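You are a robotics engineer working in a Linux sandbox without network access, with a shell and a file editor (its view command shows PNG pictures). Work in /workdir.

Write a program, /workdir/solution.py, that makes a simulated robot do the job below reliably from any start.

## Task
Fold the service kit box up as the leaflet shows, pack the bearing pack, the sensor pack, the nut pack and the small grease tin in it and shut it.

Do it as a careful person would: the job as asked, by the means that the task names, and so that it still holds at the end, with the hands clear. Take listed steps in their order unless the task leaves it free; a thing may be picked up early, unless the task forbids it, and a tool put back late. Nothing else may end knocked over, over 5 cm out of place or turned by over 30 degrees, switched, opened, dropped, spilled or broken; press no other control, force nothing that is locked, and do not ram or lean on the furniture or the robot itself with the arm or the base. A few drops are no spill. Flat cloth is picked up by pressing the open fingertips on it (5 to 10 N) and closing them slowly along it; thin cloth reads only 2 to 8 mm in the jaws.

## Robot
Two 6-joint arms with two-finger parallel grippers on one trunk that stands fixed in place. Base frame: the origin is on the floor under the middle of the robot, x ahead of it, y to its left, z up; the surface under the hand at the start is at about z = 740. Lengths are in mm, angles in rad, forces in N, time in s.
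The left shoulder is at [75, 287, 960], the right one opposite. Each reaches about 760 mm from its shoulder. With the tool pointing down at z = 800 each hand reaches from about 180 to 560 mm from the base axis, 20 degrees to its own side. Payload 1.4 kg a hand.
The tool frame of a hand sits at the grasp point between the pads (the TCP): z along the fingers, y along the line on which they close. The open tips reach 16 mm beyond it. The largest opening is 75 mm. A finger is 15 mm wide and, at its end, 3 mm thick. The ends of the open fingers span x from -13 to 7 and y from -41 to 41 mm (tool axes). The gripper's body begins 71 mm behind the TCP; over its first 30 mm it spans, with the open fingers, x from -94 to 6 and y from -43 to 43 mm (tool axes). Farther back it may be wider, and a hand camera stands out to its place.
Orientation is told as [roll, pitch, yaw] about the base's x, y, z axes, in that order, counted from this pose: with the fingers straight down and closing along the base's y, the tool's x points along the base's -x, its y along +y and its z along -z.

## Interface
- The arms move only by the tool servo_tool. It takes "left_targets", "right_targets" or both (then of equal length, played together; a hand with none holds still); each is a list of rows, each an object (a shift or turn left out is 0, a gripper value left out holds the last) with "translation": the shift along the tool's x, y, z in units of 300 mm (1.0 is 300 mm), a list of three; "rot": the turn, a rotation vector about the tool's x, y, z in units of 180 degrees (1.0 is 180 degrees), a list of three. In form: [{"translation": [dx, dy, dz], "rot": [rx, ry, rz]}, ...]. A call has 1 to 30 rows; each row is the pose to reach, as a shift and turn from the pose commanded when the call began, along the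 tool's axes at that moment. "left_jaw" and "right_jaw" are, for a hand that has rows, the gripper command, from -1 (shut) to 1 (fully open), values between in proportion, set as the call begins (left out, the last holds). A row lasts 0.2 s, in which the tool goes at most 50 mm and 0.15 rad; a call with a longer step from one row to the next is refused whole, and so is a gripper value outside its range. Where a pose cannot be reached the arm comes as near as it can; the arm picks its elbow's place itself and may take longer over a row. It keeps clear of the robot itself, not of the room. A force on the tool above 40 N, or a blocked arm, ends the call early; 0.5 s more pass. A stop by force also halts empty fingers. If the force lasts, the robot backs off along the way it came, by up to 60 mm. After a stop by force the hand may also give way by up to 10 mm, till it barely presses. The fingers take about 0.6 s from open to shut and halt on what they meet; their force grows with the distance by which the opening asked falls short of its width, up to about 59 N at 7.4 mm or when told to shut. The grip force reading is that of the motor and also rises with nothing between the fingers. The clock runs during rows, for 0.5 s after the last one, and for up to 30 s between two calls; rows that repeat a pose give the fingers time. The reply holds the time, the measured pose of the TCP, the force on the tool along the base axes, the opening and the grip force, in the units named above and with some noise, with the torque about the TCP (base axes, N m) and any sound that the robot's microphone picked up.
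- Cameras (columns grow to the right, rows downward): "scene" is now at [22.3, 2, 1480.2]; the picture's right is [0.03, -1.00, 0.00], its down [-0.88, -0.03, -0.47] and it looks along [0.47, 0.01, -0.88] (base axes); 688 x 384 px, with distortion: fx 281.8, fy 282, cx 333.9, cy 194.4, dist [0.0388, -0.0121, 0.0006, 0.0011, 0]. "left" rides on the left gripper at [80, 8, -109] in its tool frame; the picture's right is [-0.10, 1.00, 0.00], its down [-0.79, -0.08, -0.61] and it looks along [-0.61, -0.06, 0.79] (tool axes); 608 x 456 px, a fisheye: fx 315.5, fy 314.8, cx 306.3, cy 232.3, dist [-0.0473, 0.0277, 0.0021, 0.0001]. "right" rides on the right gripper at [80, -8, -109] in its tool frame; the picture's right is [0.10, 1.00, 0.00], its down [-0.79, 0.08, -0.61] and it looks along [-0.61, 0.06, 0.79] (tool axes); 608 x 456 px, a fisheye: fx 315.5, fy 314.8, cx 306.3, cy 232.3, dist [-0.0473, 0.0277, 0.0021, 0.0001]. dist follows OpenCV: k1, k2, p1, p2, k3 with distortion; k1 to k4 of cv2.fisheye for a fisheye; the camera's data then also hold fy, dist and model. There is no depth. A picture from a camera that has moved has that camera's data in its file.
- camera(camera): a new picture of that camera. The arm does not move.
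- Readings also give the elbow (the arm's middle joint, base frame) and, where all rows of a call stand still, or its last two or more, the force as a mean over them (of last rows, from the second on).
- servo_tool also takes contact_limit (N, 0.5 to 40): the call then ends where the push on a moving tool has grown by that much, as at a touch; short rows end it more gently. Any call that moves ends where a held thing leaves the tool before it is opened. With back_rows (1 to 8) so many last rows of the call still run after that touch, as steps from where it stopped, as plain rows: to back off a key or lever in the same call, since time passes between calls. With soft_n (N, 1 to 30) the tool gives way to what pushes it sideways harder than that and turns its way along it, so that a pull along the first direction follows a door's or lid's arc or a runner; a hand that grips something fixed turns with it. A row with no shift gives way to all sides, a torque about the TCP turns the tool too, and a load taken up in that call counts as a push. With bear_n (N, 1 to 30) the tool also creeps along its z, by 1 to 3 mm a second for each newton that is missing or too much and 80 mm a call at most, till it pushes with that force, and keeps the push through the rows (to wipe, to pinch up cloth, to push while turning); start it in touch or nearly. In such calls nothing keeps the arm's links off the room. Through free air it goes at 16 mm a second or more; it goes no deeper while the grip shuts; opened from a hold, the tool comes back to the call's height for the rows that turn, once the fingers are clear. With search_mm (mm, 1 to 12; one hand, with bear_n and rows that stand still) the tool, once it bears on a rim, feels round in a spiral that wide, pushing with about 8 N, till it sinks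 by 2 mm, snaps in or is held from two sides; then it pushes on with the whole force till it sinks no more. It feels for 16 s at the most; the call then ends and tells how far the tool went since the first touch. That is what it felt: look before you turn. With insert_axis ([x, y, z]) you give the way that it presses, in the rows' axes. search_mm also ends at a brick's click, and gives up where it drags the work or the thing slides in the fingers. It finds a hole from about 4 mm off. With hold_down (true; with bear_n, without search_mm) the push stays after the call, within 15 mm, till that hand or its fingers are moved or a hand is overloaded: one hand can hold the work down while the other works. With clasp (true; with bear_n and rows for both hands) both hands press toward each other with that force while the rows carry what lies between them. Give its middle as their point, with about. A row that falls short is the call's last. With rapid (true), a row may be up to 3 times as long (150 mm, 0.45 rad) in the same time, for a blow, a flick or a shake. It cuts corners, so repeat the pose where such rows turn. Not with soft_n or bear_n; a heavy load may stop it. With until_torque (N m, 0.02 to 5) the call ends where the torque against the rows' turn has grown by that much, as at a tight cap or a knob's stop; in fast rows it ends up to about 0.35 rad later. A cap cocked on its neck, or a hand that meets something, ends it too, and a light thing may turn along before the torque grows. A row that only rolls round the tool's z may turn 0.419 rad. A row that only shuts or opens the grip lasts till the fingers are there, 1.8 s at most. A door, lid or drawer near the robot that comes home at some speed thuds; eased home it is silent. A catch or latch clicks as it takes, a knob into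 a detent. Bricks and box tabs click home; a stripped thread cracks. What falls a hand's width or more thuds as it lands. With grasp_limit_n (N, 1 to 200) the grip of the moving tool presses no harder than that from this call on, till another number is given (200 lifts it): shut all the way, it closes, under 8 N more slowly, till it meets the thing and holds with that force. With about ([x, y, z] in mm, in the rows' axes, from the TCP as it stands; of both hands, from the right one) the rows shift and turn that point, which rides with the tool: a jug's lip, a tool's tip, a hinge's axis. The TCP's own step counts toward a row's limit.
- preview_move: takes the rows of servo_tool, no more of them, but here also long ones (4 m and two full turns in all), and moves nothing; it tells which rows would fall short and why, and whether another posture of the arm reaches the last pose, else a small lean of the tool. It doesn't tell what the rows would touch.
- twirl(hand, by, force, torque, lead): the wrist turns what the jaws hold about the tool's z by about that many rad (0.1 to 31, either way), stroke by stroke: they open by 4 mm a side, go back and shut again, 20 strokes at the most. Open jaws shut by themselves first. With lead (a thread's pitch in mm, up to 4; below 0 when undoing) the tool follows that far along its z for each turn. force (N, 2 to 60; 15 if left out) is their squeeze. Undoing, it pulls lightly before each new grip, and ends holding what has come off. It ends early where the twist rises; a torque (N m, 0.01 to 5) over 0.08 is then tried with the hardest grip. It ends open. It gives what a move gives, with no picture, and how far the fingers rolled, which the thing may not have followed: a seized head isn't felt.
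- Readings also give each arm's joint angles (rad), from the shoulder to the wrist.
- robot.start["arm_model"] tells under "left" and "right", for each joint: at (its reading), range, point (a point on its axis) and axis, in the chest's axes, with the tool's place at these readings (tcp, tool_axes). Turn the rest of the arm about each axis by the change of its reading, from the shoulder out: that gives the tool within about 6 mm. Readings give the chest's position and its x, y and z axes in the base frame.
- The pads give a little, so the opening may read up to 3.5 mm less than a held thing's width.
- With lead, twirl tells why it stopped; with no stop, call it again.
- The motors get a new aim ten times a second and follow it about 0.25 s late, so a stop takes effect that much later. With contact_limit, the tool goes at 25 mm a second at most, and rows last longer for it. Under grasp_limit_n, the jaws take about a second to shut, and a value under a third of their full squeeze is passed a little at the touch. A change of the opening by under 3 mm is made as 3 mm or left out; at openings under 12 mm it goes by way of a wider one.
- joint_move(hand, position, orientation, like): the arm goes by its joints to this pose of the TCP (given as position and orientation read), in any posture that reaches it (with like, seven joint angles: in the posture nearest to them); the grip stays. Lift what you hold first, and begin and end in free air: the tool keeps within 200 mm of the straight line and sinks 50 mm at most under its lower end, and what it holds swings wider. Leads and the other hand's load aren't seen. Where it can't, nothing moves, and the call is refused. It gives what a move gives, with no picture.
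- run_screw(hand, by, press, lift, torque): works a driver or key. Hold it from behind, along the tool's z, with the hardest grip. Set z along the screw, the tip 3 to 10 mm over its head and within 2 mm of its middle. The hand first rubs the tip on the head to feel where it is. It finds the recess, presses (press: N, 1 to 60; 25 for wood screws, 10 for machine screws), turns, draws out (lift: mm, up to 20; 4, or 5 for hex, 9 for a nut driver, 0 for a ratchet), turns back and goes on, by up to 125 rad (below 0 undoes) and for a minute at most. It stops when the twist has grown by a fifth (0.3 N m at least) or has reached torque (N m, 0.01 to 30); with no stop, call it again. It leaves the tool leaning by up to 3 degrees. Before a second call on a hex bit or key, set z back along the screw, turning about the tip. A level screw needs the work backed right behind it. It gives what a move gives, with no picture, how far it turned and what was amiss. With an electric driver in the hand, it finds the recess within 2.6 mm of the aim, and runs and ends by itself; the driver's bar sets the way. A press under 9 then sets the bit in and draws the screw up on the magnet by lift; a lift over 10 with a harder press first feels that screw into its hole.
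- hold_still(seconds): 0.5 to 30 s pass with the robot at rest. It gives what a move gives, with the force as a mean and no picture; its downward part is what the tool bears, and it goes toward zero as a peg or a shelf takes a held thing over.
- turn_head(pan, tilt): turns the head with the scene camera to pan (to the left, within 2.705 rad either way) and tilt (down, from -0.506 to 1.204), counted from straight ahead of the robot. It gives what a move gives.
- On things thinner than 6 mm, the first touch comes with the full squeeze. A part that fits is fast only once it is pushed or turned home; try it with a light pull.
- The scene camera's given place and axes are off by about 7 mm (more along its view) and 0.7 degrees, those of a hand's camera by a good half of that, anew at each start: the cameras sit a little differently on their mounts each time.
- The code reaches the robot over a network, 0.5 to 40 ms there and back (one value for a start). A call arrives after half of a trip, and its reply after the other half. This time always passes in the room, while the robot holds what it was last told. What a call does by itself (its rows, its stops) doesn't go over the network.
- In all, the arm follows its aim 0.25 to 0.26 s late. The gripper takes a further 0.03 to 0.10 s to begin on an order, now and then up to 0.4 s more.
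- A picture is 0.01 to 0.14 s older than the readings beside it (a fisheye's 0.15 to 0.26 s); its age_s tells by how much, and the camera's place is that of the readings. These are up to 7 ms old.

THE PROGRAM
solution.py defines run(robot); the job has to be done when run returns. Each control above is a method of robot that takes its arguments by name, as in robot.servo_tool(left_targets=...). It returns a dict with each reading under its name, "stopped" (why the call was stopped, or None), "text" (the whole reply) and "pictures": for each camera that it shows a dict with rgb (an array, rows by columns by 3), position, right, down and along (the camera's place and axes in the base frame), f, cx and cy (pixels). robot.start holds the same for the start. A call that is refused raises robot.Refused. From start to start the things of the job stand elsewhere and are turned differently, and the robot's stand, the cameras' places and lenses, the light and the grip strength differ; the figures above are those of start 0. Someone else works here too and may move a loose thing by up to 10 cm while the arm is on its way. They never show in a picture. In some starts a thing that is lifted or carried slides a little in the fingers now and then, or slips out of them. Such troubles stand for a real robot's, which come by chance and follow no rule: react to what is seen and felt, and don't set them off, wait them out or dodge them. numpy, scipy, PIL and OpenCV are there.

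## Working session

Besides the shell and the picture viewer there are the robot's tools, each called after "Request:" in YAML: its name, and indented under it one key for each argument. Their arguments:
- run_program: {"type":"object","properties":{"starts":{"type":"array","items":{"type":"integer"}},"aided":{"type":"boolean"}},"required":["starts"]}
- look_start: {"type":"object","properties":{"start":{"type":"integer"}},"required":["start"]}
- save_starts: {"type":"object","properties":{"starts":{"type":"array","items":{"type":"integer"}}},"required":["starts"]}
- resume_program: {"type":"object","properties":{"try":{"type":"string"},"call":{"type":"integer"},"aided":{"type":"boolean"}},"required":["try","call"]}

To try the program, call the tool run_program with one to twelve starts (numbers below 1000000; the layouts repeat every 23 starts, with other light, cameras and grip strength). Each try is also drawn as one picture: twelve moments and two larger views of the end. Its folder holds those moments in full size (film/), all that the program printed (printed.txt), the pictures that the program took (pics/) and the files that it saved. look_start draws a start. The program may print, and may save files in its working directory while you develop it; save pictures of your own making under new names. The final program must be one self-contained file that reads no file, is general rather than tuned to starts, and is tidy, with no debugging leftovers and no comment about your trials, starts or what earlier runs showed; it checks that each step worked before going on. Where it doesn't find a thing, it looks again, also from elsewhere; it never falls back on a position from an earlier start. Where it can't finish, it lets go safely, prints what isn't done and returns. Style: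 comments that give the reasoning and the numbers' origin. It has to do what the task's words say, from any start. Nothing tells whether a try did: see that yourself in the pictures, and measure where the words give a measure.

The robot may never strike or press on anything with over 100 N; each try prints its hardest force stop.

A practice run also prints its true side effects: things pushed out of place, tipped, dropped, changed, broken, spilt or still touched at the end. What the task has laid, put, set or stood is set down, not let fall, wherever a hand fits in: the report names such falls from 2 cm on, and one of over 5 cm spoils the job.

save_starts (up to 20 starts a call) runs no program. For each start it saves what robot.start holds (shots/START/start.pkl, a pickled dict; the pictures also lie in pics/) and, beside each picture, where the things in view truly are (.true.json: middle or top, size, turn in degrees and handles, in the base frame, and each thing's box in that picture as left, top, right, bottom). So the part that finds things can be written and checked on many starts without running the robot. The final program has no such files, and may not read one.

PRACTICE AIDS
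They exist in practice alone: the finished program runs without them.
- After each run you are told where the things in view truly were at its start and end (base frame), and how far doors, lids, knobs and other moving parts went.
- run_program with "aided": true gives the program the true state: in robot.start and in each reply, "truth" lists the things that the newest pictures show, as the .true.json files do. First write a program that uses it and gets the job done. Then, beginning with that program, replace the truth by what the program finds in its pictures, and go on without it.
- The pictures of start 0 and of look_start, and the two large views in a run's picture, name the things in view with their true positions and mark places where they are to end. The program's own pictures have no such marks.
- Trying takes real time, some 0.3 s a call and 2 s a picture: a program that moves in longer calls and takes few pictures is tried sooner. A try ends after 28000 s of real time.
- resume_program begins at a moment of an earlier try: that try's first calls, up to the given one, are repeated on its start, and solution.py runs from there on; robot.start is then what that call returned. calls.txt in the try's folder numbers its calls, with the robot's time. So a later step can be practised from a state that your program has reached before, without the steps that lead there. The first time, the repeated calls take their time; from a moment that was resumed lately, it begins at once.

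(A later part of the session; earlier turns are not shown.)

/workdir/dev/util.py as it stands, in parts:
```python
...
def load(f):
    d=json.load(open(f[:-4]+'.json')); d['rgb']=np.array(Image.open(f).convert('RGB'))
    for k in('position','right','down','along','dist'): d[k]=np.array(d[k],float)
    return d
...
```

```bash
cd /workdir; cat src/f_fold.py
```

```text
# ---------------------------------------------------------------- folding

TORQUE = 1.25                      # N mm that a mm of crease resists with while it is being folded
SET = 0.58                         # the share of a fold that stays once it has been held for some seconds

# Where a hand may hold the blank down: panel, cost (the nearer to the floor the better), place in the flat blank.
HOLDING_SPOTS = [(name, cost, (x, y)) for name, cost, y in (("floor", 0, -35), ("floor", 0, 35), ("front", 2, -102), ("back", 2, 102),
                                                            ("inner", 6, -158), ("lid", 6, 170)) for x in (0, -50, 50)]
LID_SPOTS = [("lid", cost, (x, y)) for cost, y in ((0, 190), (3, 160)) for x in (0, -40, 40)]


def crease_length(name):
    panel = PANELS[name]
    p = apply(inverse(panel.crease), np.column_stack([panel.outline, np.zeros(len(panel.outline))]))
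    return np.ptp(p[p[:, 0] < 0.5, 1])


def across(elevation, sign, lean=0):
    """In a crease's frame: fingers that point at the crease from this elevation and close across it."""
    return axes((-cos(elevation), 0, -sin(elevation)), (0, sign, 0)) @ ry(np.radians(lean))


def with_children(name):
    return [name] + [other for child in CREASES if PANELS[child].parent == name for other in with_children(child)]


def against(key, way, box, names, opening=0):
    """Shift a key along `way` to where its fingers just touch these panels, coming from that way."""
    balls = place_balls(key.pose, hand_balls("left", opening)[:2 * len(FINGER)])
    shift = 60.0
    for _ in range(12):
        gap = box.gaps(balls + np.append(way * shift, 0))[among(names)].min()
        shift -= gap
        if gap < 0.3 or shift < -10:
            break
    return key.shifted(way * shift)


def flank_slope(R, outward):
    """By how many degrees the flank of the shut fingers that faces against `outward` looks upward."""
    near, far = (turn(frame(R=R), [(x, y, z) for x in (6, back) for y in (-thick, thick)]) for z, thick, back in ((16, 3, -6), (0, 5.3, -18)))
    run = (far @ outward).min() - (near @ outward).min()
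    return np.degrees(np.arctan2(run, 16 * -R[2, 2]))


def polar(radius, angle):
    """A vector in a crease's frame."""
    return np.array([radius * cos(angle), 0, radius * sin(angle)])


def stages(start, end, step):
    return np.linspace(start, end, int(abs(end - start) / step) + 2)


def drawn_out(step, way, box=None):
    """The step that has the fingers drawn back along their length."""
    return Step(step.key.shifted(-way * step.key.pose[:3, 2]), step.opening, box or step.box)


class Folder:
    def __init__(self, arms, eyes, space):
        self.arms, self.eyes, self.space = arms, eyes, space

    def go(self, hand, steps):
        self.space.travel(hand, steps[0].key.pose, steps[0].opening)
        return self.space.perform(hand, steps[1:])

    def back_off(self, hand, way=55):
        """Draw the fingers out along their length."""
        key = self.arms.key[hand]
        self.arms.move(**{hand: [key.pushing((0, 0, 0)), key.shifted(-way * key.pose[:3, 2])]})

    def pinch_plan(self, name, length, along, sign, lean, top):
        box = self.eyes.box
        C, start = box.crease(name, along), box.angles[name]
        corner = -6 * np.sign(lean)
        lead = max(start, 0) + 4.5           # by this the panel is ahead of the line between the fingertips
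        span = length * cos(lead)
        weight = 26 if start < 8 else 20
        touching = ["table", PANELS[name].parent] + with_children(name)

        def step(z, tilt, opening, press=0, inward=0.0, **manner):
            inward *= np.clip((35 - tilt) / 20, 0, 1) * (1 if start < 8 else 0.6)
            key = key_at(C, (-5, 0, z), across(90 + tilt, sign, lean), (corner, -sign * opening / 2, TIP), (-inward * press, 0, -press))
            return Step(key, opening, box.but({name: tilt + lead}), touching, **manner)

        wide = span + 14
        steps = [step(40, -4.5, wide), step(7, -4.5, wide), step(0, -4.5, wide, 1, speed=12), step(0, -4.5, wide, weight, speed=12),
                 step(0, -4.5, wide, weight, 0.31, speed=12), step(0, -4.5, span + 2, weight, 0.31, grip=11)]
        steps += [step(0, tilt, span + 1, weight, 0.31, grip=11, spin=5) for tilt in np.linspace(-4.5, top, 4)[1:]]
        steps[-1].hold = 8
        steps += [Step(steps[-1].key.pushing((0, 0, -press)), 75, steps[-1].box, touching) for press in (10, 0)]
        return steps + [drawn_out(steps[-1], 50, box)]

    def pinch_up(self, name, length, top=38):
        """Lift a panel that lies flat: one fingertip presses beside its crease, the other pinches its edge."""
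        reach = crease_length(name) / 2 - 30
        options = [(abs(along) / 30 + abs(lean) + (top - angle) * 1.5, (name, length, along, sign, lean, angle))
                   for along in (0, -reach, reach) for sign in (1, -1) for lean in (0, -15, 15, -30, 30)
                   for angle in np.arange(top, 19, -5)]
        choices = {hand: self.space.choose(hand, options, self.pinch_plan) for hand in HANDS}
        hand = max(HANDS, key=lambda hand: choices[hand][2] if choices[hand] else -np.inf)
        if choices[hand] is None:
            raise Trouble(f"the {name} cannot be reached")
        print("pinch", hand, [str(a) for a in choices[hand][1]])  # DEV
        self.make_room(hand, choices[hand][0])
        self.go(hand, choices[hand][0])

    def make_room(self, hand, steps):
        if ball_gap(self.space.swept(hand, steps[::2] + steps[-1:]), self.space.body(OTHER[hand])) < 40:
            self.space.park(OTHER[hand])

    def lift(self, name, length, least=13):
        for _ in range(5):
            if sum(self.eyes.box.angles[other] for other in ([name] if name != "top" else [name, "inner"])) >= least:
                return
            self.pinch_up(name, length)
            self.eyes.look()
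        raise Trouble(f"the {name} does not come up")

    def hold_plan(self, spot, R, boxes):
        """Shut fingertips pressing on a panel that lies on the table."""
        key = key_at(self.eyes.box.base, (*spot, CARD + 1), self.eyes.box.base[:3, :3].T @ R, force=(0, 0, -20))
        flat = [name for name in PANELS if boxes[0].lies_flat(name)]
        return [Step(key.shifted(-65 * R[:, 2]), 0, boxes[0])] + [Step(key, 0, box, flat + ["table"]) for box in boxes]

    def with_holder(self, options, plan, until=None, spots=HOLDING_SPOTS):
        """Choose a hand and its steps, and how the other one holds a panel down meanwhile; start holding."""
        options = {hand: list(options) for hand in HANDS}
        choices = {hand: self.space.choose(hand, options[hand], plan) for hand in HANDS}
        for _ in range(8):
            hand = max(HANDS, key=lambda hand: choices[hand][2] if choices[hand] else -np.inf)
            if choices[hand] is None:
                break
            other, (steps, arguments, _) = OTHER[hand], choices[hand]
            held = steps[:until]
            boxes = [step.box for step in held[::max(len(held) // 3, 1)] + held[-1:]]
            holds = [(cost + extra, (spot, R, boxes)) for name, extra, spot in spots
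                     if all(box.lies_flat(name) for box in boxes)
                     for cost, R in leanings(np.eye(4), (0.5, SIGN[other], 0), 30)]
            holding = self.space.choose(other, holds, self.hold_plan, self.space.swept(hand, held[::2] + held[-1:]))
            if holding is not None:
                print("holder", other, holding[1][0], holding[1][1][:, 2].round(2), f"{holding[2]:.0f} worker", [a if np.isscalar(a) else a[:, 2].round(1).tolist() for a in arguments], f"{choices[hand][2]:.0f}")  # DEV
                self.make_room(other, holding[0][:2])
                self.space.travel(other, holding[0][0].key.pose, 0)
                key = holding[0][1].key
                self.arms.move(60, **{other: [key.shifted(6 * UP), key.shifted(2 * UP), key.shifted(-2 * UP), key]})
                return hand, steps
            options[hand] = [option for option in options[hand] if option[1] is not arguments]
            choices[hand] = self.space.choose(hand, options[hand], plan)
        raise Trouble("the two hands find no room to work together")

    def two_handed(self, options, plan, spots=HOLDING_SPOTS):
        hand, steps = self.with_holder(options, plan, None, spots)
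        self.go(hand, steps)
        self.back_off(OTHER[hand])

    def push(self, box, name, along, R, effort=1.0, finger=0.0):
        """Shut fingers that push a panel round a level crease: by its edge while it is low, later on its face."""
        C, family = box.crease(name, along), [name] if name.startswith("side") else with_children(name)
        corners = apply(inverse(C), np.vstack([box.corners(other) for other in family if other == name or box.angles[other] < 50])) * (1, 0, 1)
        edge = turn(C, corners[np.linalg.norm(corners, axis=1).argmax()])
        span, out = np.linalg.norm(edge), unit(edge)
        normal, level = np.cross(C[:3, 1], out), np.cross(C[:3, 1], UP)
        rise = np.degrees(np.arctan2(out[2], out @ level)) % 360
        face = np.clip((rise - 60) / 30, 0, 1)
        radius = span - face * np.clip(0.3 * span, 17, 45)
        tip = C[:3, 3] + radius * out + (1 - face) * 17 * R[:, 2]
        tip[2] = max(tip[2], TABLE + 4)
        key = against(key_at(np.eye(4), tip, R, (0, finger, TIP)), level if rise < 90 else normal, box, family, 2 * abs(finger))
        # Friction lifts the edge only while the fingers also push toward the crease.
        slant = np.clip(rise + flank_slope(R, level) + 15, 28, 90)
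        lift = TORQUE * crease_length(name) / radius
        force = -effort * lift * normal - (1 - face) * max(lift * cos(slant) / sin(slant), 6 * cos(rise)) * out
        return Step(key.pushing(force), 2 * abs(finger), box, with_children(name) + ["table"], speed=25 if span < 120 else 45,
                    steer=-normal if effort else None)

    def push_plan(self, name, top, along, R, finger=0.0):
        box = self.eyes.box
        start = box.angles[name]
        steps = [self.push(box.but({name: angle}), name, along, R, float(angle > start), finger) for angle in stages(start, top, 15)]
        beside = Step(steps[0].key.shifted(17 * box.crease(name)[:3, 0]), steps[0].opening, box, ["table"])
        touch = Step(steps[0].key.pushing((0, 0, 0)), steps[0].opening, box, steps[0].touching, speed=25)
        return [drawn_out(beside, 50), beside, touch] + steps

    def sweep_plan(self, name, top, along, R):
        steps = self.push_plan(name, top, along, R)
        steps[-1].hold = 10
        # The way back ends where the panel no longer follows.
        steps += [Step(step.key.pushing((0, 0, 0)), 0, step.box, step.touching) for step in steps[-2:2:-1]
                  if step.box.angles[name] > SET * top - 15]
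        return steps + [drawn_out(steps[-1], 55)]

    def push_options(self, name, top):
        reach = crease_length(name) / 2 - 25
        outward = self.eyes.box.crease(name)[:3, 0]
        return [(cost + abs(along) / 30 + max(-flank_slope(R, outward), 0), (name, top, along, R))
                for along in (0, -reach, reach) for cost, R in leanings(np.eye(4), -outward, 15)]

    def sweep(self, name, top):
        self.two_handed(self.push_options(name, top), self.sweep_plan, LID_SPOTS if PANELS[name].parent == "lid" else HOLDING_SPOTS)

    def twist_plan(self, name, top, radius, depth, sign, lean, carrier, upright):
        """Fingers that reach down along a steep crease, hold the panel by its faces and turn it."""
        box = self.eyes.box
        start, held = box.angles[name], box.but({carrier: upright})
        down = -np.sign(box.crease(name)[2, 1])

        def step(shape, angle, opening, **manner):
            fold = frame(R=ry(-np.radians(angle)))
            R = (held.crease(name) @ fold)[:3, :3] @ axes((0, down, 0), (sign, 0, 0)) @ ry(np.radians(lean))
            key = key_at(np.eye(4), apply(shape.crease(name) @ fold, (radius, down * depth, 0)), R)
            return Step(key, opening, shape.but({name: angle}), [name, "flap"], **manner)

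        wide = 30 + abs(upright - box.angles[carrier]) / 2
        steps = [step(box, start, wide), step(held, start, wide)] + [step(held, angle, 3, grip=40) for angle in stages(start, top, 25)]
        steps[-1].hold = 12
        rest = min(SET * top, 90)
        steps += [step(held, rest, 3, grip=40), step(box, rest, 3, grip=40), step(box, rest, 24)]
        return [drawn_out(steps[0], 45)] + steps + [drawn_out(steps[-1], 45)]

    def twist(self, name, top, depth, carrier, uprights):
        length = PANELS[name].length
        options = [(abs(lean) / 2 + 2 * less + i, (name, top - less, length - 9 - (7 if sign < 0 else 0), depth, sign, lean, carrier, upright))
                   for sign in (1, -1) for lean in (0, -12, 12, -24, 24) for less in (0, 8, 16) for i, upright in enumerate(uprights)]
        self.two_handed(options, self.twist_plan)

    def roll_plan(self, along, sign):
        """Open fingers astride the front wall: the leading one rolls the inner wall over, the other backs the front."""
        box = self.eyes.box
        start, top, inner = (box.angles[name] for name in ("front", "top", "inner"))
        C, family = box.crease("front", sign * along), with_children("front")
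        touching, wide = family + ["front ear+", "front ear-"], 52

        def on_wall(front, top, over):
            """The spot on the inner wall that the leading fingertip keeps to."""
            return (polar(PANELS["front"].length, front) + polar(PANELS["top"].length, front + top) + polar(34, front + over) +
                    polar(CARD / 2, front + over - 90))

        def step(front, top, over, force, tilt=36, opening=wide):
            key = key_at(C, on_wall(front, top, over), across(90 - tilt, sign), (0, -sign * opening / 2, TIP), force)
            return Step(key, opening, box.but({"front": front, "top": top, "inner": over - top}), touching, speed=25)

        steps = []
        for angle in np.linspace(start, 90, 3):
            steps.append(step(angle, top, top + inner, polar(2.2 * (angle - start) / (90 - start + 1), angle + 90)))
            steps[-1].key = against(steps[-1].key, C[:3, 0], steps[-1].box, family, wide).pushing(steps[-1].key.force)
        steps = [Step(steps[0].key.shifted(turn(C, shift)), wide, box) for shift in ((30, 0, 40), (10, 0, 0))] + steps
        steps += [step(90, 12, over, polar(3.5, 180 + over)) for over in np.linspace(top + inner, 90, 4)[1:]]
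        backing = np.array([CARD / 2, 0, 22])
        for top, over, press, squeeze in ((12, 100, 12, 0), (15, 120, 16, 4), (25, 140, 14, 7), (45, 160, 12, 8), (60, 180, 12, 9)):
            line = on_wall(90, top, over) - backing
            tilt = np.clip(np.degrees(np.arctan2(line[2], -line[0])) - (over - 100) / 10, -5, 36)
            steps.append(step(90, top, over, (0, 0, -press), tilt, np.linalg.norm(line)))
            steps[-1].opening -= squeeze
        done = steps[-1].box.but({"top": 90, "inner": 90, "side+": 90, "side-": 90})

        def seat(lean, height, press, opening=10, grip=8):
            key = key_at(C, (-3.4, 0, height), across(90, sign, lean), (-6, 0, TIP))
            return Step(Key(key.pose, (0, 0, -press), (-85, 0, -71)), opening, done, touching + ["body", "side+", "side-"], speed=20, grip=grip)

        steps += [seat(0, 19, 0), seat(12, 9, 5), seat(24, 9, 10), seat(26, 9, 20), seat(20, 9, 0), seat(20, 9, 0, 26, None)]
        return steps + [drawn_out(steps[-1], 65)]

    def roll(self):
        options = [(abs(along - 40) / 2, (along, sign)) for along in (40, 30, 50) for sign in (1, -1)]
        hand, steps = self.with_holder(options, self.roll_plan)
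        clicks = self.arms.clicks
        self.space.travel(hand, steps[0].key.pose, steps[0].opening)
        self.arms.move(grip=200, **{hand: steps[1].key})
        if self.space.perform(hand, steps[2:-3]):
            for press in (25, 29, 33, 37, 41):
                if self.arms.clicks >= clicks + 2 or not self.arms.move(rest=4, **{hand: steps[-4].key.pushing((0, 0, -press))}):
                    break
                self.eyes.note(f"seat {press}", hand)  # DEV
        self.space.perform(hand, steps[-3:])
        self.back_off(OTHER[hand])

    def flap_plan(self, top, low, along, sign, lean):
        """Fingers that hold the flap by its faces and turn it; the lid leans back as far as the wrist needs."""
        box = self.eyes.box
        back, start = box.angles["back"], box.angles["flap"]

        def step(share, angle, opening, **manner):
            shape = box.but({"back": back + share * min(low - back, 0), "flap": angle})
            key = key_at(shape.crease("flap", along) @ frame(R=ry(-np.radians(angle))), (14, 0, 0), across(0, sign, lean))
            return Step(key, opening, shape, ["flap", "lid"], **manner)

        steps = [step(0, start, 30)] + [step(share, start + share * (top - start), 3, grip=45) for share in np.linspace(0, 1, 6)]
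        steps[-1].hold = 12
        steps += [step(0.6, SET * top, 3, grip=45), step(0.6, SET * top, 26)]
        return [drawn_out(steps[0], 50)] + steps + [drawn_out(steps[-1], 50)]

    def fold_flap(self):
        options = [((118 - top) * 2 + (50 - low) / 4 + abs(lean) / 3 + abs(along - 30) / 10, (top, low, along * sign, sign, lean))
                   for top in (118, 110) for low in (45, 30, 15, 2) for along in (30, 0, 50) for sign in (1, -1) for lean in (0, -15, 15, -30)]
        self.two_handed(options, self.flap_plan)

    def hoist_plan(self, top, along, sign, lean):
        """Fingers that take the standing flap by its faces and lift the lid by it."""
        box = self.eyes.box

        def step(back, bend, opening, **manner):
            shape = box.but({"back": back, "lid": box.angles["lid"] + bend})
            fold = frame(R=ry(-np.radians(box.angles["flap"])))
            key = key_at(shape.crease("flap", along) @ fold, (18, 0, 0), across(-bend, sign, lean))
            return Step(key, opening, shape, ["flap"], **manner)

        start = box.angles["back"]
        steps = [step(start, 0, 30)] + [step(back, min(back - start, 10), 3, grip=30) for back in stages(start, top, 12)]
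        steps[-1].hold = 8
        steps += [step(SET * top, 0, 3, grip=30), step(SET * top, 0, 30)]
        return [drawn_out(steps[0], 45)] + steps + [drawn_out(steps[-1], 45)]

    def hoist(self):
        options = [(abs(along) / 10 + abs(lean) / 3 + (36 - top), (top, along, sign, lean))
                   for top in (36, 28) for along in (0, -30, 30) for sign in (1, -1) for lean in (0, -15, 15, -30, 30)]
        self.two_handed(options, self.hoist_plan)

    def corner_plan(self, along, sign, lean, elevation, boxes):
        """Slightly open fingers astride the front wall's upper edge: one presses on its top, one backs its face."""
        box, half = self.eyes.box, 5
        C, touching = box.crease("front", along), with_children("front")
        key = key_at(C, (2 - 2 * half * sin(elevation), 0, 53), across(elevation, sign, lean), (-6 * np.sign(lean), -sign * half, TIP))
        beside, above = (Step(key.shifted(turn(C, shift)), 2 * half, box, touching, speed=25) for shift in ((10, 0, 4), (0, 0, 3)))
        steps = [Step(key.pushing((0, 0, -12)), 2 * half, later, touching, speed=25) for later in boxes]
        return [drawn_out(beside, 45), beside, above] + steps + [Step(key, 2 * half, boxes[-1], touching), drawn_out(steps[-1], 45)]

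    def lid_plan(self, sign, lean):
        """Open fingers: the leading one pushes the lid over, and the other comes to stand behind the back wall."""
        box, half = self.eyes.box.but({"back": 90}), 35
        C = box.crease("back")

        def tilted(tilt):
            return C[:3, :3] @ across(90 - tilt, sign, lean)

        def step(angle, tilt=None, press=0.0):
            shape = box.but({"lid": angle, "flap": box.angles["flap"] if angle < 66 else 100})
            lid = shape.crease("lid") @ frame(R=ry(-np.radians(angle)))
            point, radius = (-6 * np.sign(lean), -sign * half, TIP), 55
            if tilt is None:
                # The rear fingertip stays 2 mm behind the wall and 18 mm under the hinge.
                rear = apply(inverse(lid), apply(shape.crease("lid"), (-18, 0, -CARD / 2 - 2)))
                radius = rear[0] + np.sqrt(4 * half ** 2 - (rear[2] + CARD / 2) ** 2)
                tilt = 90 - angle + np.degrees(np.arcsin((rear[2] + CARD / 2) / (2 * half)))
            key = key_at(np.eye(4), apply(lid, (radius, 0, -CARD / 2)), tilted(tilt), point, press * lid[:3, 2])
            return Step(key, 2 * half, shape, ["lid", "back"], speed=35, exact=not press)

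        steps = self.push_plan("back", 90, 0, tilted(32), -sign * half)
        steps += [self.push(box.but({"lid": max(box.angles["lid"], 15)}), "lid", 0, tilted(32), 1.0, -sign * half)]
        steps += [step(30, 32), step(45, 36), step(58), step(65), step(69), step(73), step(77), step(83), step(90), step(90, press=8), step(90)]
        return steps + [drawn_out(steps[-1], 100)]

    def tuck_plan(self, along, sign, lean):
        """Shut fingertips on the flap's face draw the lid down, and bend the flap in before it meets the front wall."""
        box = self.eyes.box
        back, start = box.angles["back"], box.angles["flap"]
        high = 180 - back - box.angles["lid"]

        def step(slope, angle, dip, radius=30):
            shape = box.but({"back": 89, "lid": 91 - slope, "flap": angle}) if angle > start else box
            F = shape.crease("flap", along) @ frame(R=ry(-np.radians(angle)))
            R = box.crease("front")[:3, :3] @ across(dip, sign, lean)
            key = against(key_at(np.eye(4), apply(F, (radius, 0, 0)), R), -F[:3, 2], shape, ["flap"])
            return Step(key, 0, shape, ["flap", "lid"] + with_children("front"), speed=20, exact=True)

        steps = [step(high, start, 42), step(high, 85, 38), step(high, 104, 34), step(21, 104, 34), step(17, 104, 34), step(13, 102, 34, 27)]
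        away = Step(steps[-1].key.shifted(turn(box.base, (0, -22, 6))), 0, steps[-1].box, ["flap"])
        return [drawn_out(steps[0], 50), drawn_out(steps[0], 10)] + steps + [away, drawn_out(away, 50)]

    def shut(self):
        space, hand = self.space, "left"
        other = OTHER[hand]
        options = [(abs(lean) / 3, (sign, lean)) for sign in (1, -1) for lean in (0, -12, 12, -24, 24)]
        steps, arguments, merit = space.choose(hand, options, self.lid_plan)
        early, late = steps[:-9], steps[-9:]
        options = [(abs(lean) / 2 + abs(along) / 10 + abs(elevation - 42), (along, sign, lean, elevation, [step.box for step in early[-2:]]))
                   for along in (0, -30, 30) for sign in (1, -1) for lean in (0, -15, 15) for elevation in (42, 35)]
        holding, a, m = space.choose(other, options, self.corner_plan, space.swept(hand, early[-3:]))
        self.go(other, holding[:-2])
        self.go(hand, early)
        space.perform(other, holding[-2:])
        space.perform(hand, late[:1])
        self.eyes.look()
        if self.eyes.box.angles["lid"] < 30: self.eyes.box = late[0].box  # DEV
        options = [(abs(lean) / 2 + abs(along) / 10, (along, sign, lean)) for along in (0, -20, 20) for sign in (1, -1) for lean in (0, -15, 15)]
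        tuck, b, n = space.choose(other, options, self.tuck_plan, space.swept(hand, late[:4]))
        print(arguments, merit, a[:4], m, b, n)  # DEV
        self.go(other, tuck[:5])
        for lid, finger in zip(late[1:4], tuck[5:8]):
            self.arms.move(20, **{hand: lid.key, other: finger.key})
            self.arms.settle(hand)
            self.arms.settle(other)
            self.eyes.note("in", other)  # DEV
        space.perform(hand, late[4:5])
        space.perform(other, tuck[-2:])
        self.eyes.look()
        if self.eyes.box.angles["flap"] < 75: return  # DEV
        space.perform(hand, late[5:7])
        self.eyes.note("home", hand)  # DEV
        space.perform(hand, late[7:])
```

```bash
cd /workdir; cat dev/stub.py dev/dry.py dev/t.py dev/exp.py dev/exp_shut.py dev/cal_s1.py; python3 -c "
import json,numpy as np
for i,p in enumerate(json.load(open('truth_pose.json'))): print(i, round(p[0]),round(p[1]),round(np.degrees(p[2])))
"
```

```text
import pickle
np.set_printoptions(precision=1, suppress=True, linewidth=170)
NAMES = {"left side": "side-", "right side": "side+", "left front ear": "front ear-", "right front ear": "front ear+", "left back ear": "back ear-",
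         "right back ear": "back ear+", "front wall": "front", "wall top": "top", "inner wall": "inner", "back wall": "back", "lid": "lid", "lid flap": "flap",
         "left lid wing": "wing-", "right lid wing": "wing+"}
SHORT = {n: "".join(w[0] for w in n.rstrip("+-").split()) + n[len(n.rstrip("+-")):] for n in CREASES}
SHORT["flap"] = "fl"; HIDDEN = {}; WATCH = []; VERBOSE = []


class Eyes:
    def __init__(self, robot):
        self.robot, self.truth = robot, {}
        self.box = Shape(np.eye(4), dict.fromkeys(CREASES, 0.0))
        self.take(robot.start)

    def errors(self, hand):
        return CAL[hand]

    def other_gaps(self, balls):
        return np.full(len(balls), 999.0)

    def take(self, reply, keep=False):
        for t in reply.get("truth", []):
            self.truth[t["name"].replace("service kit box ", "")] = t
        if "service kit box" in self.truth and not keep:
            t = self.truth["service kit box"]
            piv = [self.truth[n]["pivot"] for n in ("back wall", "front wall") if n in self.truth]
            self.box = Shape(on_table(*t["centre"][:2], np.radians(t["yaw"])), {v: self.truth[k]["now"] if k in self.truth else HIDDEN.get(v, 0.0) for k, v in NAMES.items()})

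    def look(self, camera="scene"):
        seen = set()
        for camera in ("scene", "left", "right"):
            r = self.robot.camera(camera=camera); self.take(r)
            seen |= {t["name"].replace("service kit box ", "") for t in r["truth"]}
            if all(n in seen for n in NAMES if NAMES[n] in WATCH): break
        self.note("look")

    def note(self, tag, hand=None):
        self.take(self.arms.reply, True) if tag != "look" else None
        t = self.truth["service kit box"]
        o = f"{tag} {self.arms.reply['time_s']:.0f}s {t['centre'][0]:.0f},{t['centre'][1]:.0f},{t['yaw']:.0f},{t['tilt']}| " + " ".join(f"{SHORT[v]}={self.truth[k]['now']:.0f}" for k, v in NAMES.items() if k in self.truth and abs(self.truth[k]["now"]) > 1.5 and (v in WATCH or not WATCH or tag == "look"))
        if hand:
            B = inverse(self.box.base);k = self.arms.key[hand];r = self.arms.reply
            o += f" | {hand[0]} {apply(B @ self.arms.pose(hand), k.point)} want {apply(B @ k.pose, k.point)} rot {np.degrees(turn(B, rotvec(self.arms.pose(hand)[:3, :3] @ k.pose[:3, :3].T)))} F {turn(B, r[hand + '_contact_force'])} w {r[hand + '_opening']} {r[hand + '_gripper_force']}"
        print(o)


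def setup(robot):
    eyes = Eyes(robot); arms = Arms(robot, eyes.errors); eyes.arms = arms; space = Space(arms, eyes)
    eyes.look()
    return eyes, arms, space, Folder(arms, eyes, space)


def why(space, hand, steps, other=None):
    o = []
    for st in steps:
        q, aim, room = space.postures(hand, st.key)
        if room < -0.1: o.append(f"{room * 100:.0f}"); continue
        b = arm_balls(hand, q, st.opening); tool = hand_balls(hand, st.opening); b[:len(tool)] = place_balls(st.key.pose, tool)
        g = st.box.gaps(b); n = 2 * len(FINGER); g[among(st.touching), :n] = 99; g[:, :n] += 6
        c = space.clearance(hand, q, st.key.pose, st.opening, st.box, st.touching, other)
        i, j = np.unravel_index(g.argmin(), g.shape)
        o.append(f"{room * 100:.0f}/{c:.0f}" + ("" if c >= 0 else f"({list(PANELS)[i]},{j - n})" if abs(g.min() - 8 - c) < .1 else "(self)" if abs(self_clearance(b, other) - c) < 3 else "(?)"))
    return " ".join(o)


_choose = Space.choose
def _loud(self, hand, options, plan, other=None):
    r = _choose(self, hand, options, plan, other)
    if r is None and LOUD:
        ranked = []
        for cost, a in sorted(options, key=lambda o: o[0])[:60]:
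            st = plan(*a); ranked.append((-min(min(self.postures(hand, s.key)[2] for s in st), .05), cost, len(ranked), a, st))
        for _, c, _, a, st in sorted(ranked)[:LOUD[0]]:
            print("NO", hand, plan.__name__, [x if np.isscalar(x) else x[:, [0, 2]].T.round(1).tolist() for x in a if np.isscalar(x) or isinstance(x, np.ndarray)], why(self, hand, st, other))
    return r
Space.choose = _loud; LOUD = []
"""Dry run of solution.py against a kinematic dummy robot."""
import sys,json,pickle,time,numpy as np
G={};exec(open('/workdir/solution.py').read(),G);globals().update({k:v for k,v in G.items() if not k.startswith('__')})
class Dummy:
    Refused=Exception
    def __init__(s,n=1):
        s.start=pickle.load(open(f'/workdir/shots/{n}/start.pkl','rb'));t=json.load(open(f'/workdir/shots/{n}/pics/000_scene.true.json'))
        s.truth=t['things'] if isinstance(t,dict) else t;s.start['truth']=s.truth;s.r=dict(s.start,stopped=None);s.T={h:read_pose(s.r,h) for h in HANDS};s.n=0
    def set(s,**k):
        have=[t['name'] for t in s.truth]
        s.truth+=[dict(name='service kit box '+n,now=0.,pivot=[0,0,0]) for n in NAMES if 'service kit box '+n not in have]
        for t in s.truth:
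            n=NAMES.get(t['name'].replace('service kit box ',''))
            if n in k: t['now']=k[n]
    def servo_tool(s,**k):
        s.n+=1;s.r=dict(s.r)
        for h in HANDS:
            if h+'_targets' in k:
                r=k[h+'_targets'][-1];s.T[h]=s.T[h]@frame(np.array(r['translation'])*300,rotation(np.array(r['rot'])*np.pi));n=len(k[h+'_targets'])
                s.r[h+'_position']=s.T[h][:3,3];s.r[h+'_orientation']=Rotation.from_matrix(s.T[h][:3,:3]@DOWN).as_euler('xyz')
                if h+'_jaw' in k: s.r[h+'_opening']=(k[h+'_jaw']+1)*37.5
        s.r['time_s']+=n*.2+.5;return s.r
    def hold_still(s,seconds): s.r['time_s']+=seconds;return s.r
    def camera(s,camera): return dict(truth=s.truth)
from dry import *
d=Dummy();LOUD[:]=[int(a) for a in sys.argv[1:2]]
d.set(**{**dict.fromkeys(CREASES,0),**HIDDEN})
for t in d.truth:
    if t['name']=='service kit box': t['centre']=[394,69,742];t['yaw']=-1
t=time.time();run(d,d);print(time.time()-t)
def run(robot, d=None):
    eyes, arms, space, f = setup(robot)
    space.park("right")
    hand = "left"
    for N, mu, shift, yaw in ((5, 0.6, (0, 70), 0), (8, 0.8, (30, -30), 0), (5, 0.6, (0, 0), 25), (8, .6, (-10, 60), -25)):
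        B = eyes.box.base
        R = axes(-UP, (-1, 0, 0))
        def key(s, force=(0, 0, 0), z=CARD + 1):
            base = frame((shift[0] * s, shift[1] * s, 0)) @ B @ frame((0, 50, 0), rz(np.radians(yaw * s))) @ frame((0, -50, 0))
            k = key_at(base, (0, 50, z), R)
            return k.pushing(force)
        way = unit((*shift, 0)) if any(shift) else np.zeros(3)
        space.travel(hand, key(0, z=40).pose, 74)
        arms.move(**{hand: key(0, z=7)}); arms.settle(hand)
        arms.move(20, **{hand: key(0, -N * UP)}); eyes.note("press", hand)
        for s in (.5, 1):
            arms.move(25, 12, **{hand: [key(s - .5, -N * UP + mu * N * way), key(s, -N * UP + mu * N * way)]}); eyes.note("drag", hand)
        arms.move(**{hand: [key(1), key(1, z=40)]}); eyes.look()
HIDDEN.update({"side+": 90, "side-": 90, "front": 90, "top": 80, "inner": 100, "front ear+": 90, "front ear-": 90, "back ear+": 87, "back ear-": 87, "wing-": 92, "wing+": 98})
def run(robot, d=None):
    WATCH[:] = ["flap", "lid", "back"]
    eyes, arms, space, f = setup(robot)
    def did(**k):
        if d: d.set(**k)
        eyes.look()
    if d: did(flap=67, back=24, lid=12)
    VERBOSE.append(1)
    f.shut(); did(); arms.wait(20); did()
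CAL={h:np.array(v) for h,v in {'left': [0.154, -2.482, 1.954, -0.735, 0.378, 4.941, -0.0, 0.185, 0.319, 1.209, 1.53, 0.0, 5.96, 2.284, -1.857, -0.671, -3.23, -0.31], 'right': [0.425, 1.3, -0.124, 7.8, 0.131, 0.583, -0.0, 0.077, -0.164, 1.321, 0.751, 0.0, 18.013, -1.716, -1.458, -0.724, -3.672, 0.85]}.items()}
0 415 151 14
1 389 69 -3
2 472 182 -32
3 486 263 -24
4 428 188 13
5 427 171 -10
6 352 119 -23
7 471 299 151
8 390 287 15
9 445 126 10
10 504 282 2
11 329 133 5
12 426 206 10
13 494 169 6
14 474 154 19
15 555 146 37
16 425 211 -14
17 366 372 33
18 402 145 -36
19 447 259 3
20 485 268 32
21 475 178 24
22 494 104 33
```

View /workdir/pics/layA.png

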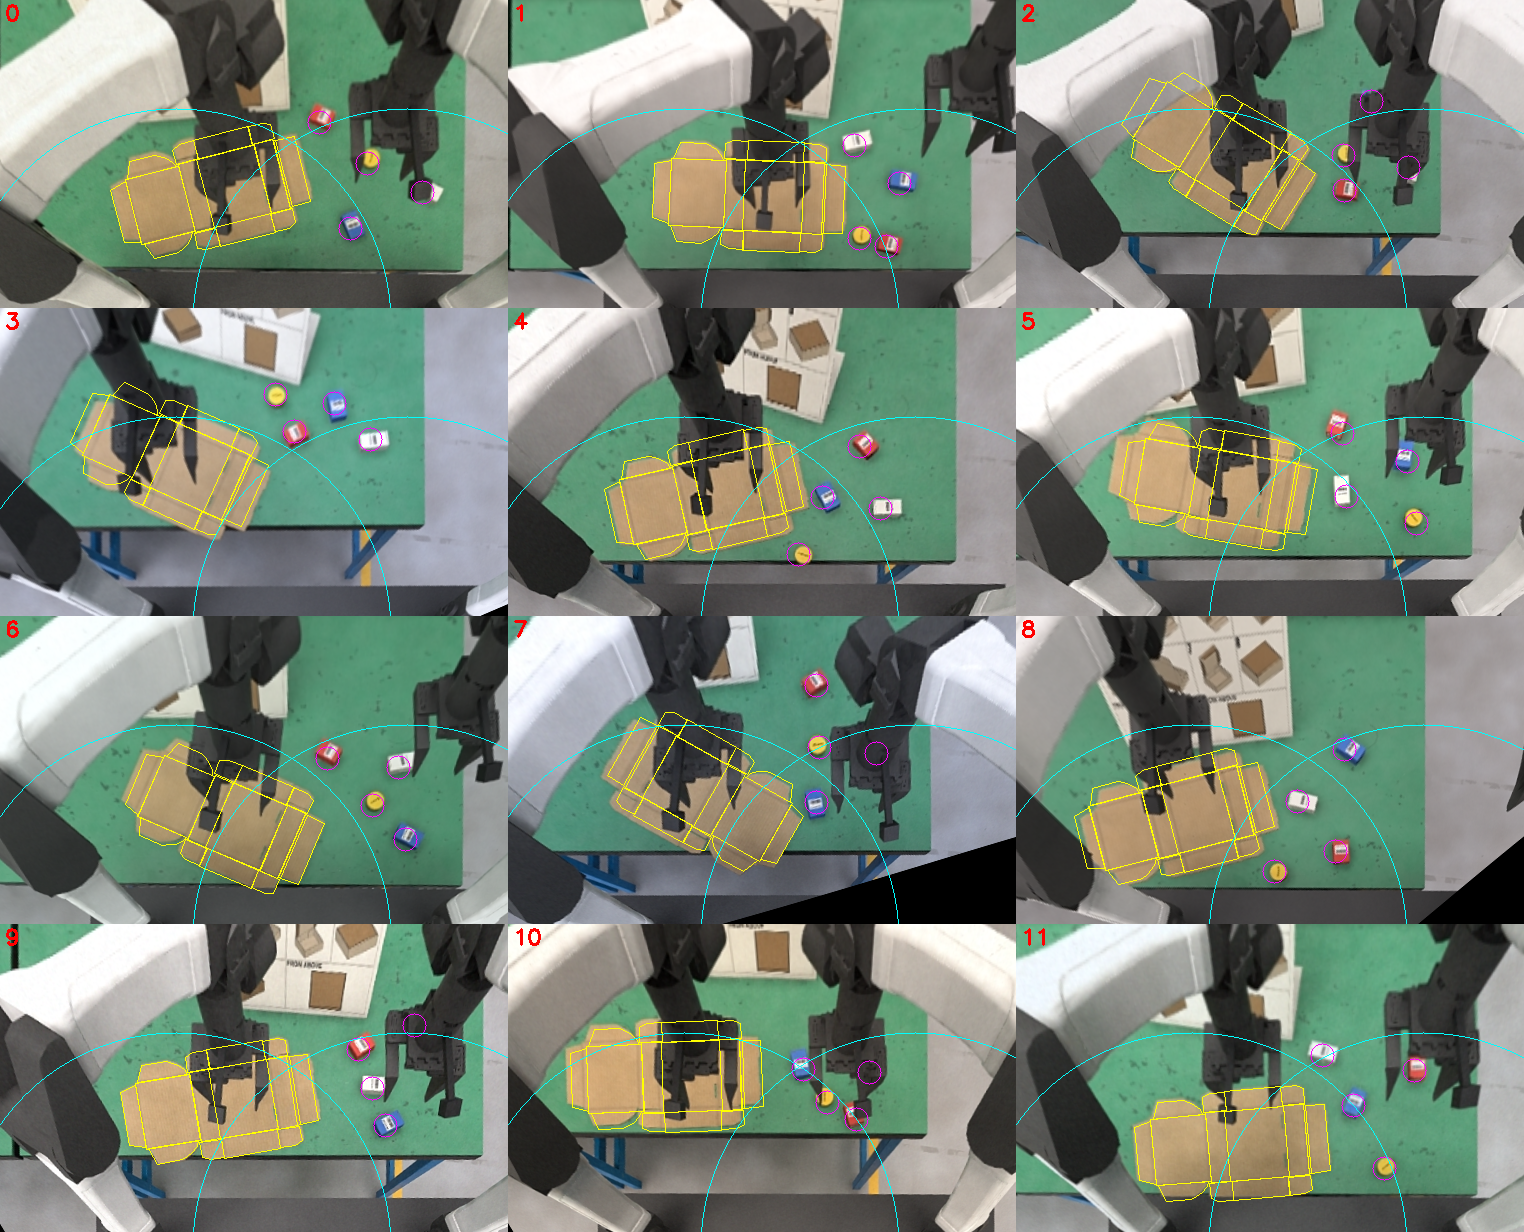

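View /workdir/pics/layB.png

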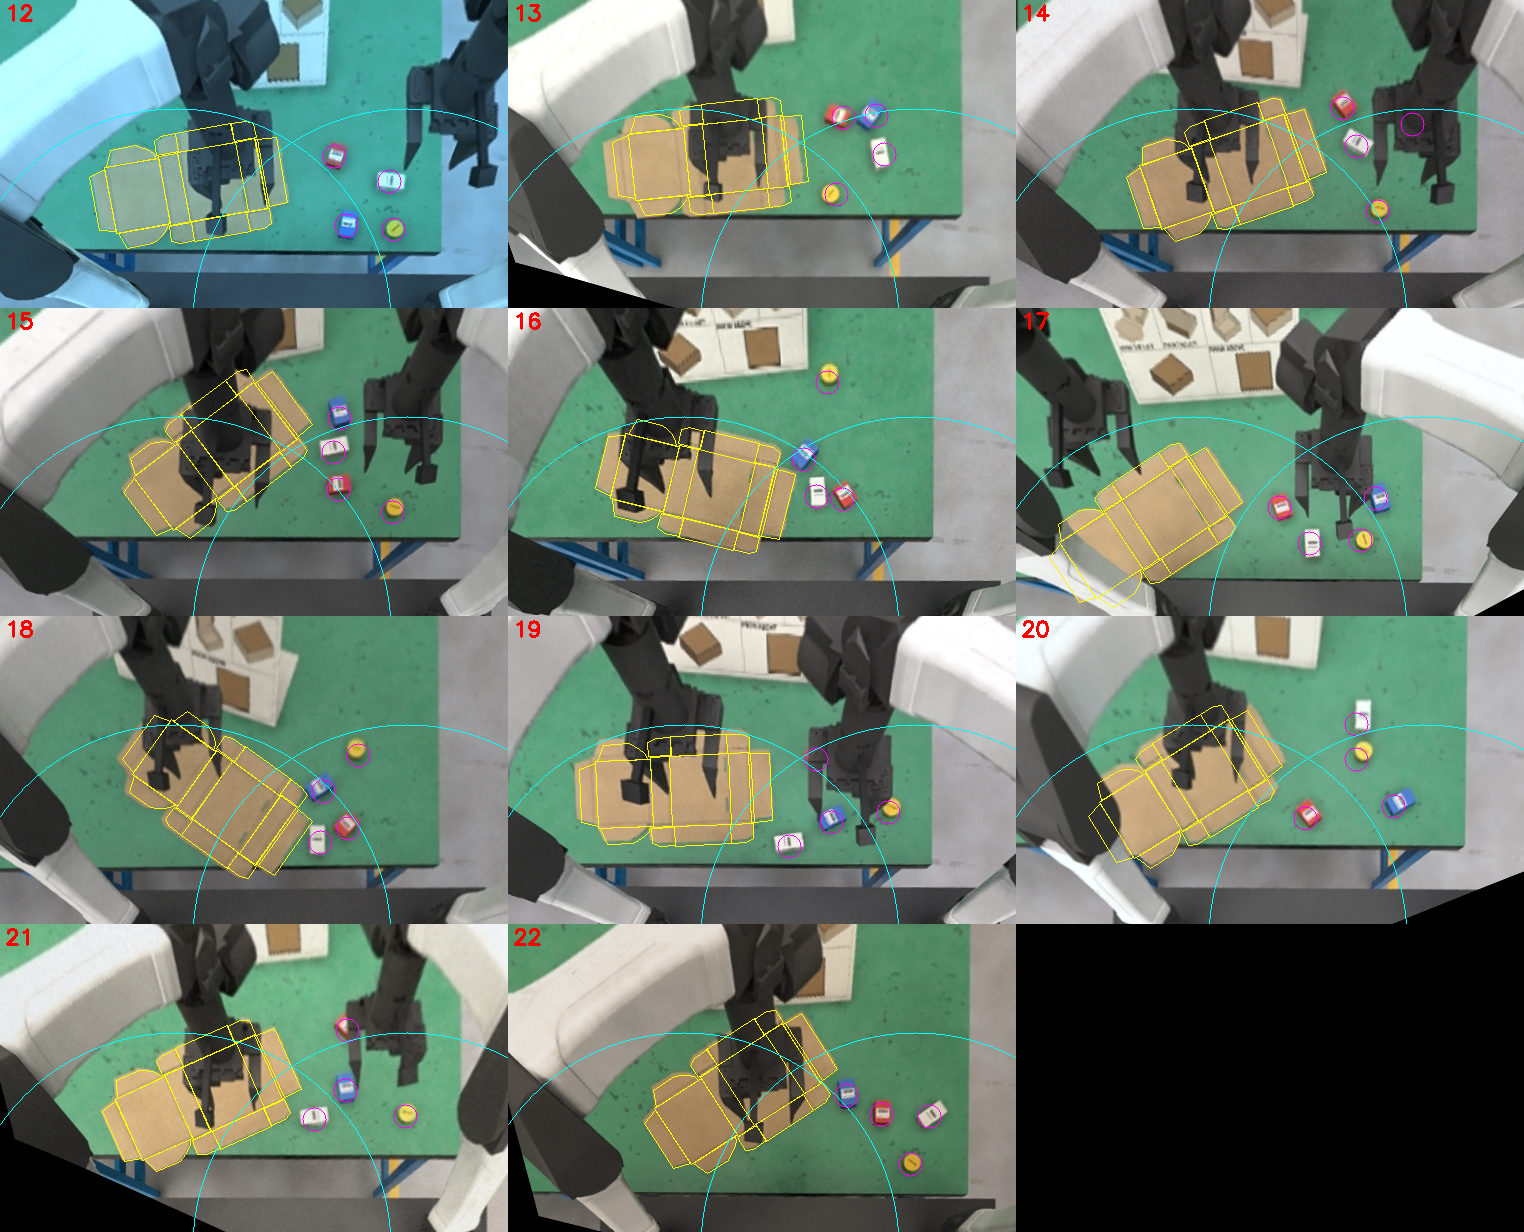

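```bash
cd /workdir; cat dev/util.py dev/lay.py; python3 - <<'E'
import json
t=json.load(open('shots/1/pics/000_scene.true.json'))
t=t['things'] if isinstance(t,dict) else t
for x in t: print(x)
E
```

```text
import json,glob,numpy as np,cv2,pickle
from PIL import Image
from scipy.spatial.transform import Rotation as Rot
np.set_printoptions(precision=2,suppress=True,linewidth=170)
def load(f):
    d=json.load(open(f[:-4]+'.json')); d['rgb']=np.array(Image.open(f).convert('RGB'))
    for k in('position','right','down','along','dist'): d[k]=np.array(d[k],float)
    return d
def pose(p):
    R=np.stack([p['right'],p['down'],p['along']],1); U,_,V=np.linalg.svd(R)
    T=np.eye(4);T[:3,:3]=U@V;T[:3,3]=p['position'];return T
def proj(p,T,X):
    c=(X-T[:3,3])@T[:3,:3]; d=p['dist']
    if p['model']=='fisheye':
        r=np.hypot(c[...,0],c[...,1])+1e-9; th=np.arctan2(r,c[...,2]); t2=th*th
        k=th*(1+t2*(d[0]+t2*(d[1]+t2*(d[2]+t2*d[3]))))/r
        return np.stack([p['cx']+p['f']*k*c[...,0],p['cy']+p['fy']*k*c[...,1]],-1)
    x=c[...,0]/c[...,2];y=c[...,1]/c[...,2];r2=x*x+y*y;k=1+r2*(d[0]+r2*(d[1]+r2*d[4]))
    return np.stack([p['cx']+p['f']*(x*k+2*d[2]*x*y+d[3]*(r2+2*x*x)),p['cy']+p['fy']*(y*k+d[2]*(r2+2*y*y)+2*d[3]*x*y)],-1)
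def boxT(x,y,a,z=740):
    T=np.eye(4);T[:3,:3]=Rot.from_euler('z',a).as_matrix();T[:3,3]=x,y,z;return T
def topview(p,T,B,z=3,s=2,xr=(-170,170),yr=(-220,350)):
    xs=np.arange(xr[1],xr[0],-1/s);ys=np.arange(yr[1],yr[0],-1/s)
    X,Y=np.meshgrid(xs,ys,indexing='ij');P=np.stack([X,Y,0*X+z],-1)@B[:3,:3].T+B[:3,3]
    uv=proj(p,T,P).astype(np.float32)
    return cv2.remap(p['rgb'],uv[...,0],uv[...,1],cv2.INTER_CUBIC)
def montage(ims,n,out):
    ims=[Image.fromarray(i) if isinstance(i,np.ndarray) else i for i in ims]
    w=max(i.width for i in ims);h=max(i.height for i in ims)
    M=Image.new('RGB',(w*n,h*((len(ims)+n-1)//n)))
    for i,im in enumerate(ims): M.paste(im,(w*(i%n),h*(i//n)))
    M.save(out)
from util import *
exec(open('../src/a_geom.py').read());exec(open('../src/b_box.py').read())
tp=json.load(open('../truth_pose.json'))
ims=[]
for s in range(23):
    p=load(f'../shots/{s}/pics/000_scene.png');tr=json.load(open(f'../shots/{s}/pics/000_scene.true.json'))
    k=2.6
    xs=np.arange(900,100,-k);ys=np.arange(760,-560,-k)
    X,Y=np.meshgrid(xs,ys,indexing='ij');uv=proj(p,pose(p),np.stack([X,Y,0*X+740],-1)).astype(np.float32)
    im=cv2.remap(p['rgb'],uv[...,0],uv[...,1],cv2.INTER_LINEAR)
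    px=lambda P:np.int32(np.c_[(760-P[:,1])/k,(900-P[:,0])/k])
    S=Shape(on_table(*tp[s]),dict.fromkeys(CREASES,0))
    for n in PANELS: cv2.polylines(im,[px(S.corners(n))],True,(255,255,0),1)
    things=tr['things'] if isinstance(tr,dict) else tr
    o=''
    for t in things:
        if 'box' not in t['name']:
            c=t.get('centre') or t.get('top');o+=f" | {t['name'][:7]} {c[0]:.0f},{c[1]:.0f}"
            cv2.circle(im,tuple(px(np.array([c]))[0].tolist()),12,(255,0,255),1)
    for y in(300,-300): cv2.circle(im,tuple(px(np.array([[60,y]]))[0].tolist()),int(560/k),(0,255,255),1)
    cv2.putText(im,str(s),(5,20),0,.7,(255,0,0),2)
    ims.append(im);print(s,np.round(tp[s][:2]),round(np.degrees(tp[s][2])),o)
montage(ims[:12],3,'../pics/layA.png');montage(ims[12:],3,'../pics/layB.png')
{'name': 'service kit box', 'centre': [389.0, 69.0, 741.0], 'size': [183.0, 153.0, 3.0], 'yaw': -3.0, 'tilt': 0, 'foot_top_z': [740.0, 743.0], 'box': [291, 159, 344, 211]}
{'name': 'bearing pack', 'centre': [422.0, -259.0, 749.0], 'size': [40.0, 66.0, 18.0], 'yaw': 171.0, 'tilt': 0, 'foot_top_z': [740.0, 758.0], 'box': [411, 167, 434, 184]}
{'name': 'service kit box inside', 'top': [389.0, 71.0, 743.0], 'size': [156.0, 116.0], 'yaw': -3.0}
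{'name': 'sensor pack', 'centre': [522.0, -142.0, 749.0], 'size': [36.0, 70.0, 18.0], 'yaw': 13.0, 'tilt': 0, 'foot_top_z': [740.0, 758.0], 'box': [373, 141, 396, 156]}
{'name': 'nut pack', 'centre': [259.0, -225.0, 749.0], 'size': [40.0, 56.0, 18.0], 'yaw': 166.0, 'tilt': 0, 'foot_top_z': [740.0, 758.0], 'box': [405, 215, 427, 233]}
{'name': 'small grease tin', 'centre': [281.0, -153.0, 749.0], 'size': [43.0, 43.0, 18.0], 'yaw': -7.0, 'tilt': 0, 'foot_top_z': [740.0, 758.0], 'box': [383, 208, 399, 224]}
{'name': 'service kit box left side', 'centre': [272.0, 75.0, 741.0], 'moves': 'turns', 'axis': [0.05, 1.0, 0.0], 'pivot': [298.0, 73.0, 741.0], 'now': 0.0, 'shut_open': [90.0, 0.0], 'box': [290, 206, 340, 227]}
{'name': 'service kit box left front ear', 'centre': [267.0, -28.0, 741.0], 'handles': [[277.0, -51.0, 741.0]], 'moves': 'turns', 'axis': [-1.0, 0.05, 0.0], 'pivot': [268.0, 2.0, 741.0], 'now': -0.0, 'shut_open': [90.0, 0.0], 'box': [339, 211, 360, 227]}
{'name': 'service kit box left back ear', 'centre': [277.0, 176.0, 741.0], 'handles': [[288.0, 198.0, 741.0]], 'moves': 'turns', 'axis': [1.0, -0.05, 0.0], 'pivot': [275.0, 148.0, 741.0], 'now': 0.0, 'shut_open': [90.0, 0.0], 'box': [271, 206, 292, 222]}
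{'name': 'service kit box front wall', 'centre': [384.0, -33.0, 741.0], 'moves': 'turns', 'axis': [-1.0, 0.05, 0.0], 'pivot': [386.0, -7.0, 741.0], 'now': -0.0, 'shut_open': [90.0, 0.0], 'box': [341, 159, 361, 212]}
{'name': 'service kit box wall top', 'centre': [383.0, -62.0, 741.0], 'moves': 'turns', 'axis': [-1.0, 0.05, 0.0], 'pivot': [383.0, -58.0, 741.0], 'now': -0.0, 'shut_open': [90.0, 0.0], 'box': [358, 161, 363, 211]}
{'name': 'service kit box back wall', 'centre': [394.0, 171.0, 741.0], 'moves': 'turns', 'axis': [1.0, -0.05, 0.0], 'pivot': [393.0, 146.0, 741.0], 'now': -0.0, 'shut_open': [90.0, 0.0], 'box': [275, 155, 295, 207]}
{'name': 'service kit box inner wall', 'centre': [382.0, -90.0, 741.0], 'handles': [[381.0, -107.0, 741.0]], 'moves': 'turns', 'axis': [-1.0, 0.05, 0.0], 'pivot': [383.0, -65.0, 741.0], 'now': -0.0, 'shut_open': [90.0, 0.0], 'box': [360, 161, 378, 212]}
{'name': 'service kit box left lid wing', 'centre': [292.0, 276.0, 741.0], 'handles': [[277.0, 289.0, 741.0]], 'moves': 'turns', 'axis': [0.05, 1.0, 0.0], 'pivot': [312.0, 272.0, 741.0], 'now': 0.0, 'shut_open': [90.0, 0.0], 'box': [232, 200, 273, 215]}
{'name': 'service kit box right side', 'centre': [506.0, 64.0, 741.0], 'moves': 'turns', 'axis': [-0.05, -1.0, 0.0], 'pivot': [481.0, 65.0, 741.0], 'now': 0.0, 'shut_open': [90.0, 0.0]}
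{'name': 'service kit box right front ear', 'centre': [501.0, -39.0, 741.0], 'handles': [[496.0, -61.0, 741.0]], 'moves': 'turns', 'axis': [-1.0, 0.05, 0.0], 'pivot': [503.0, -10.0, 741.0], 'now': -0.0, 'shut_open': [90.0, 0.0], 'box': [348, 148, 363, 161]}
```

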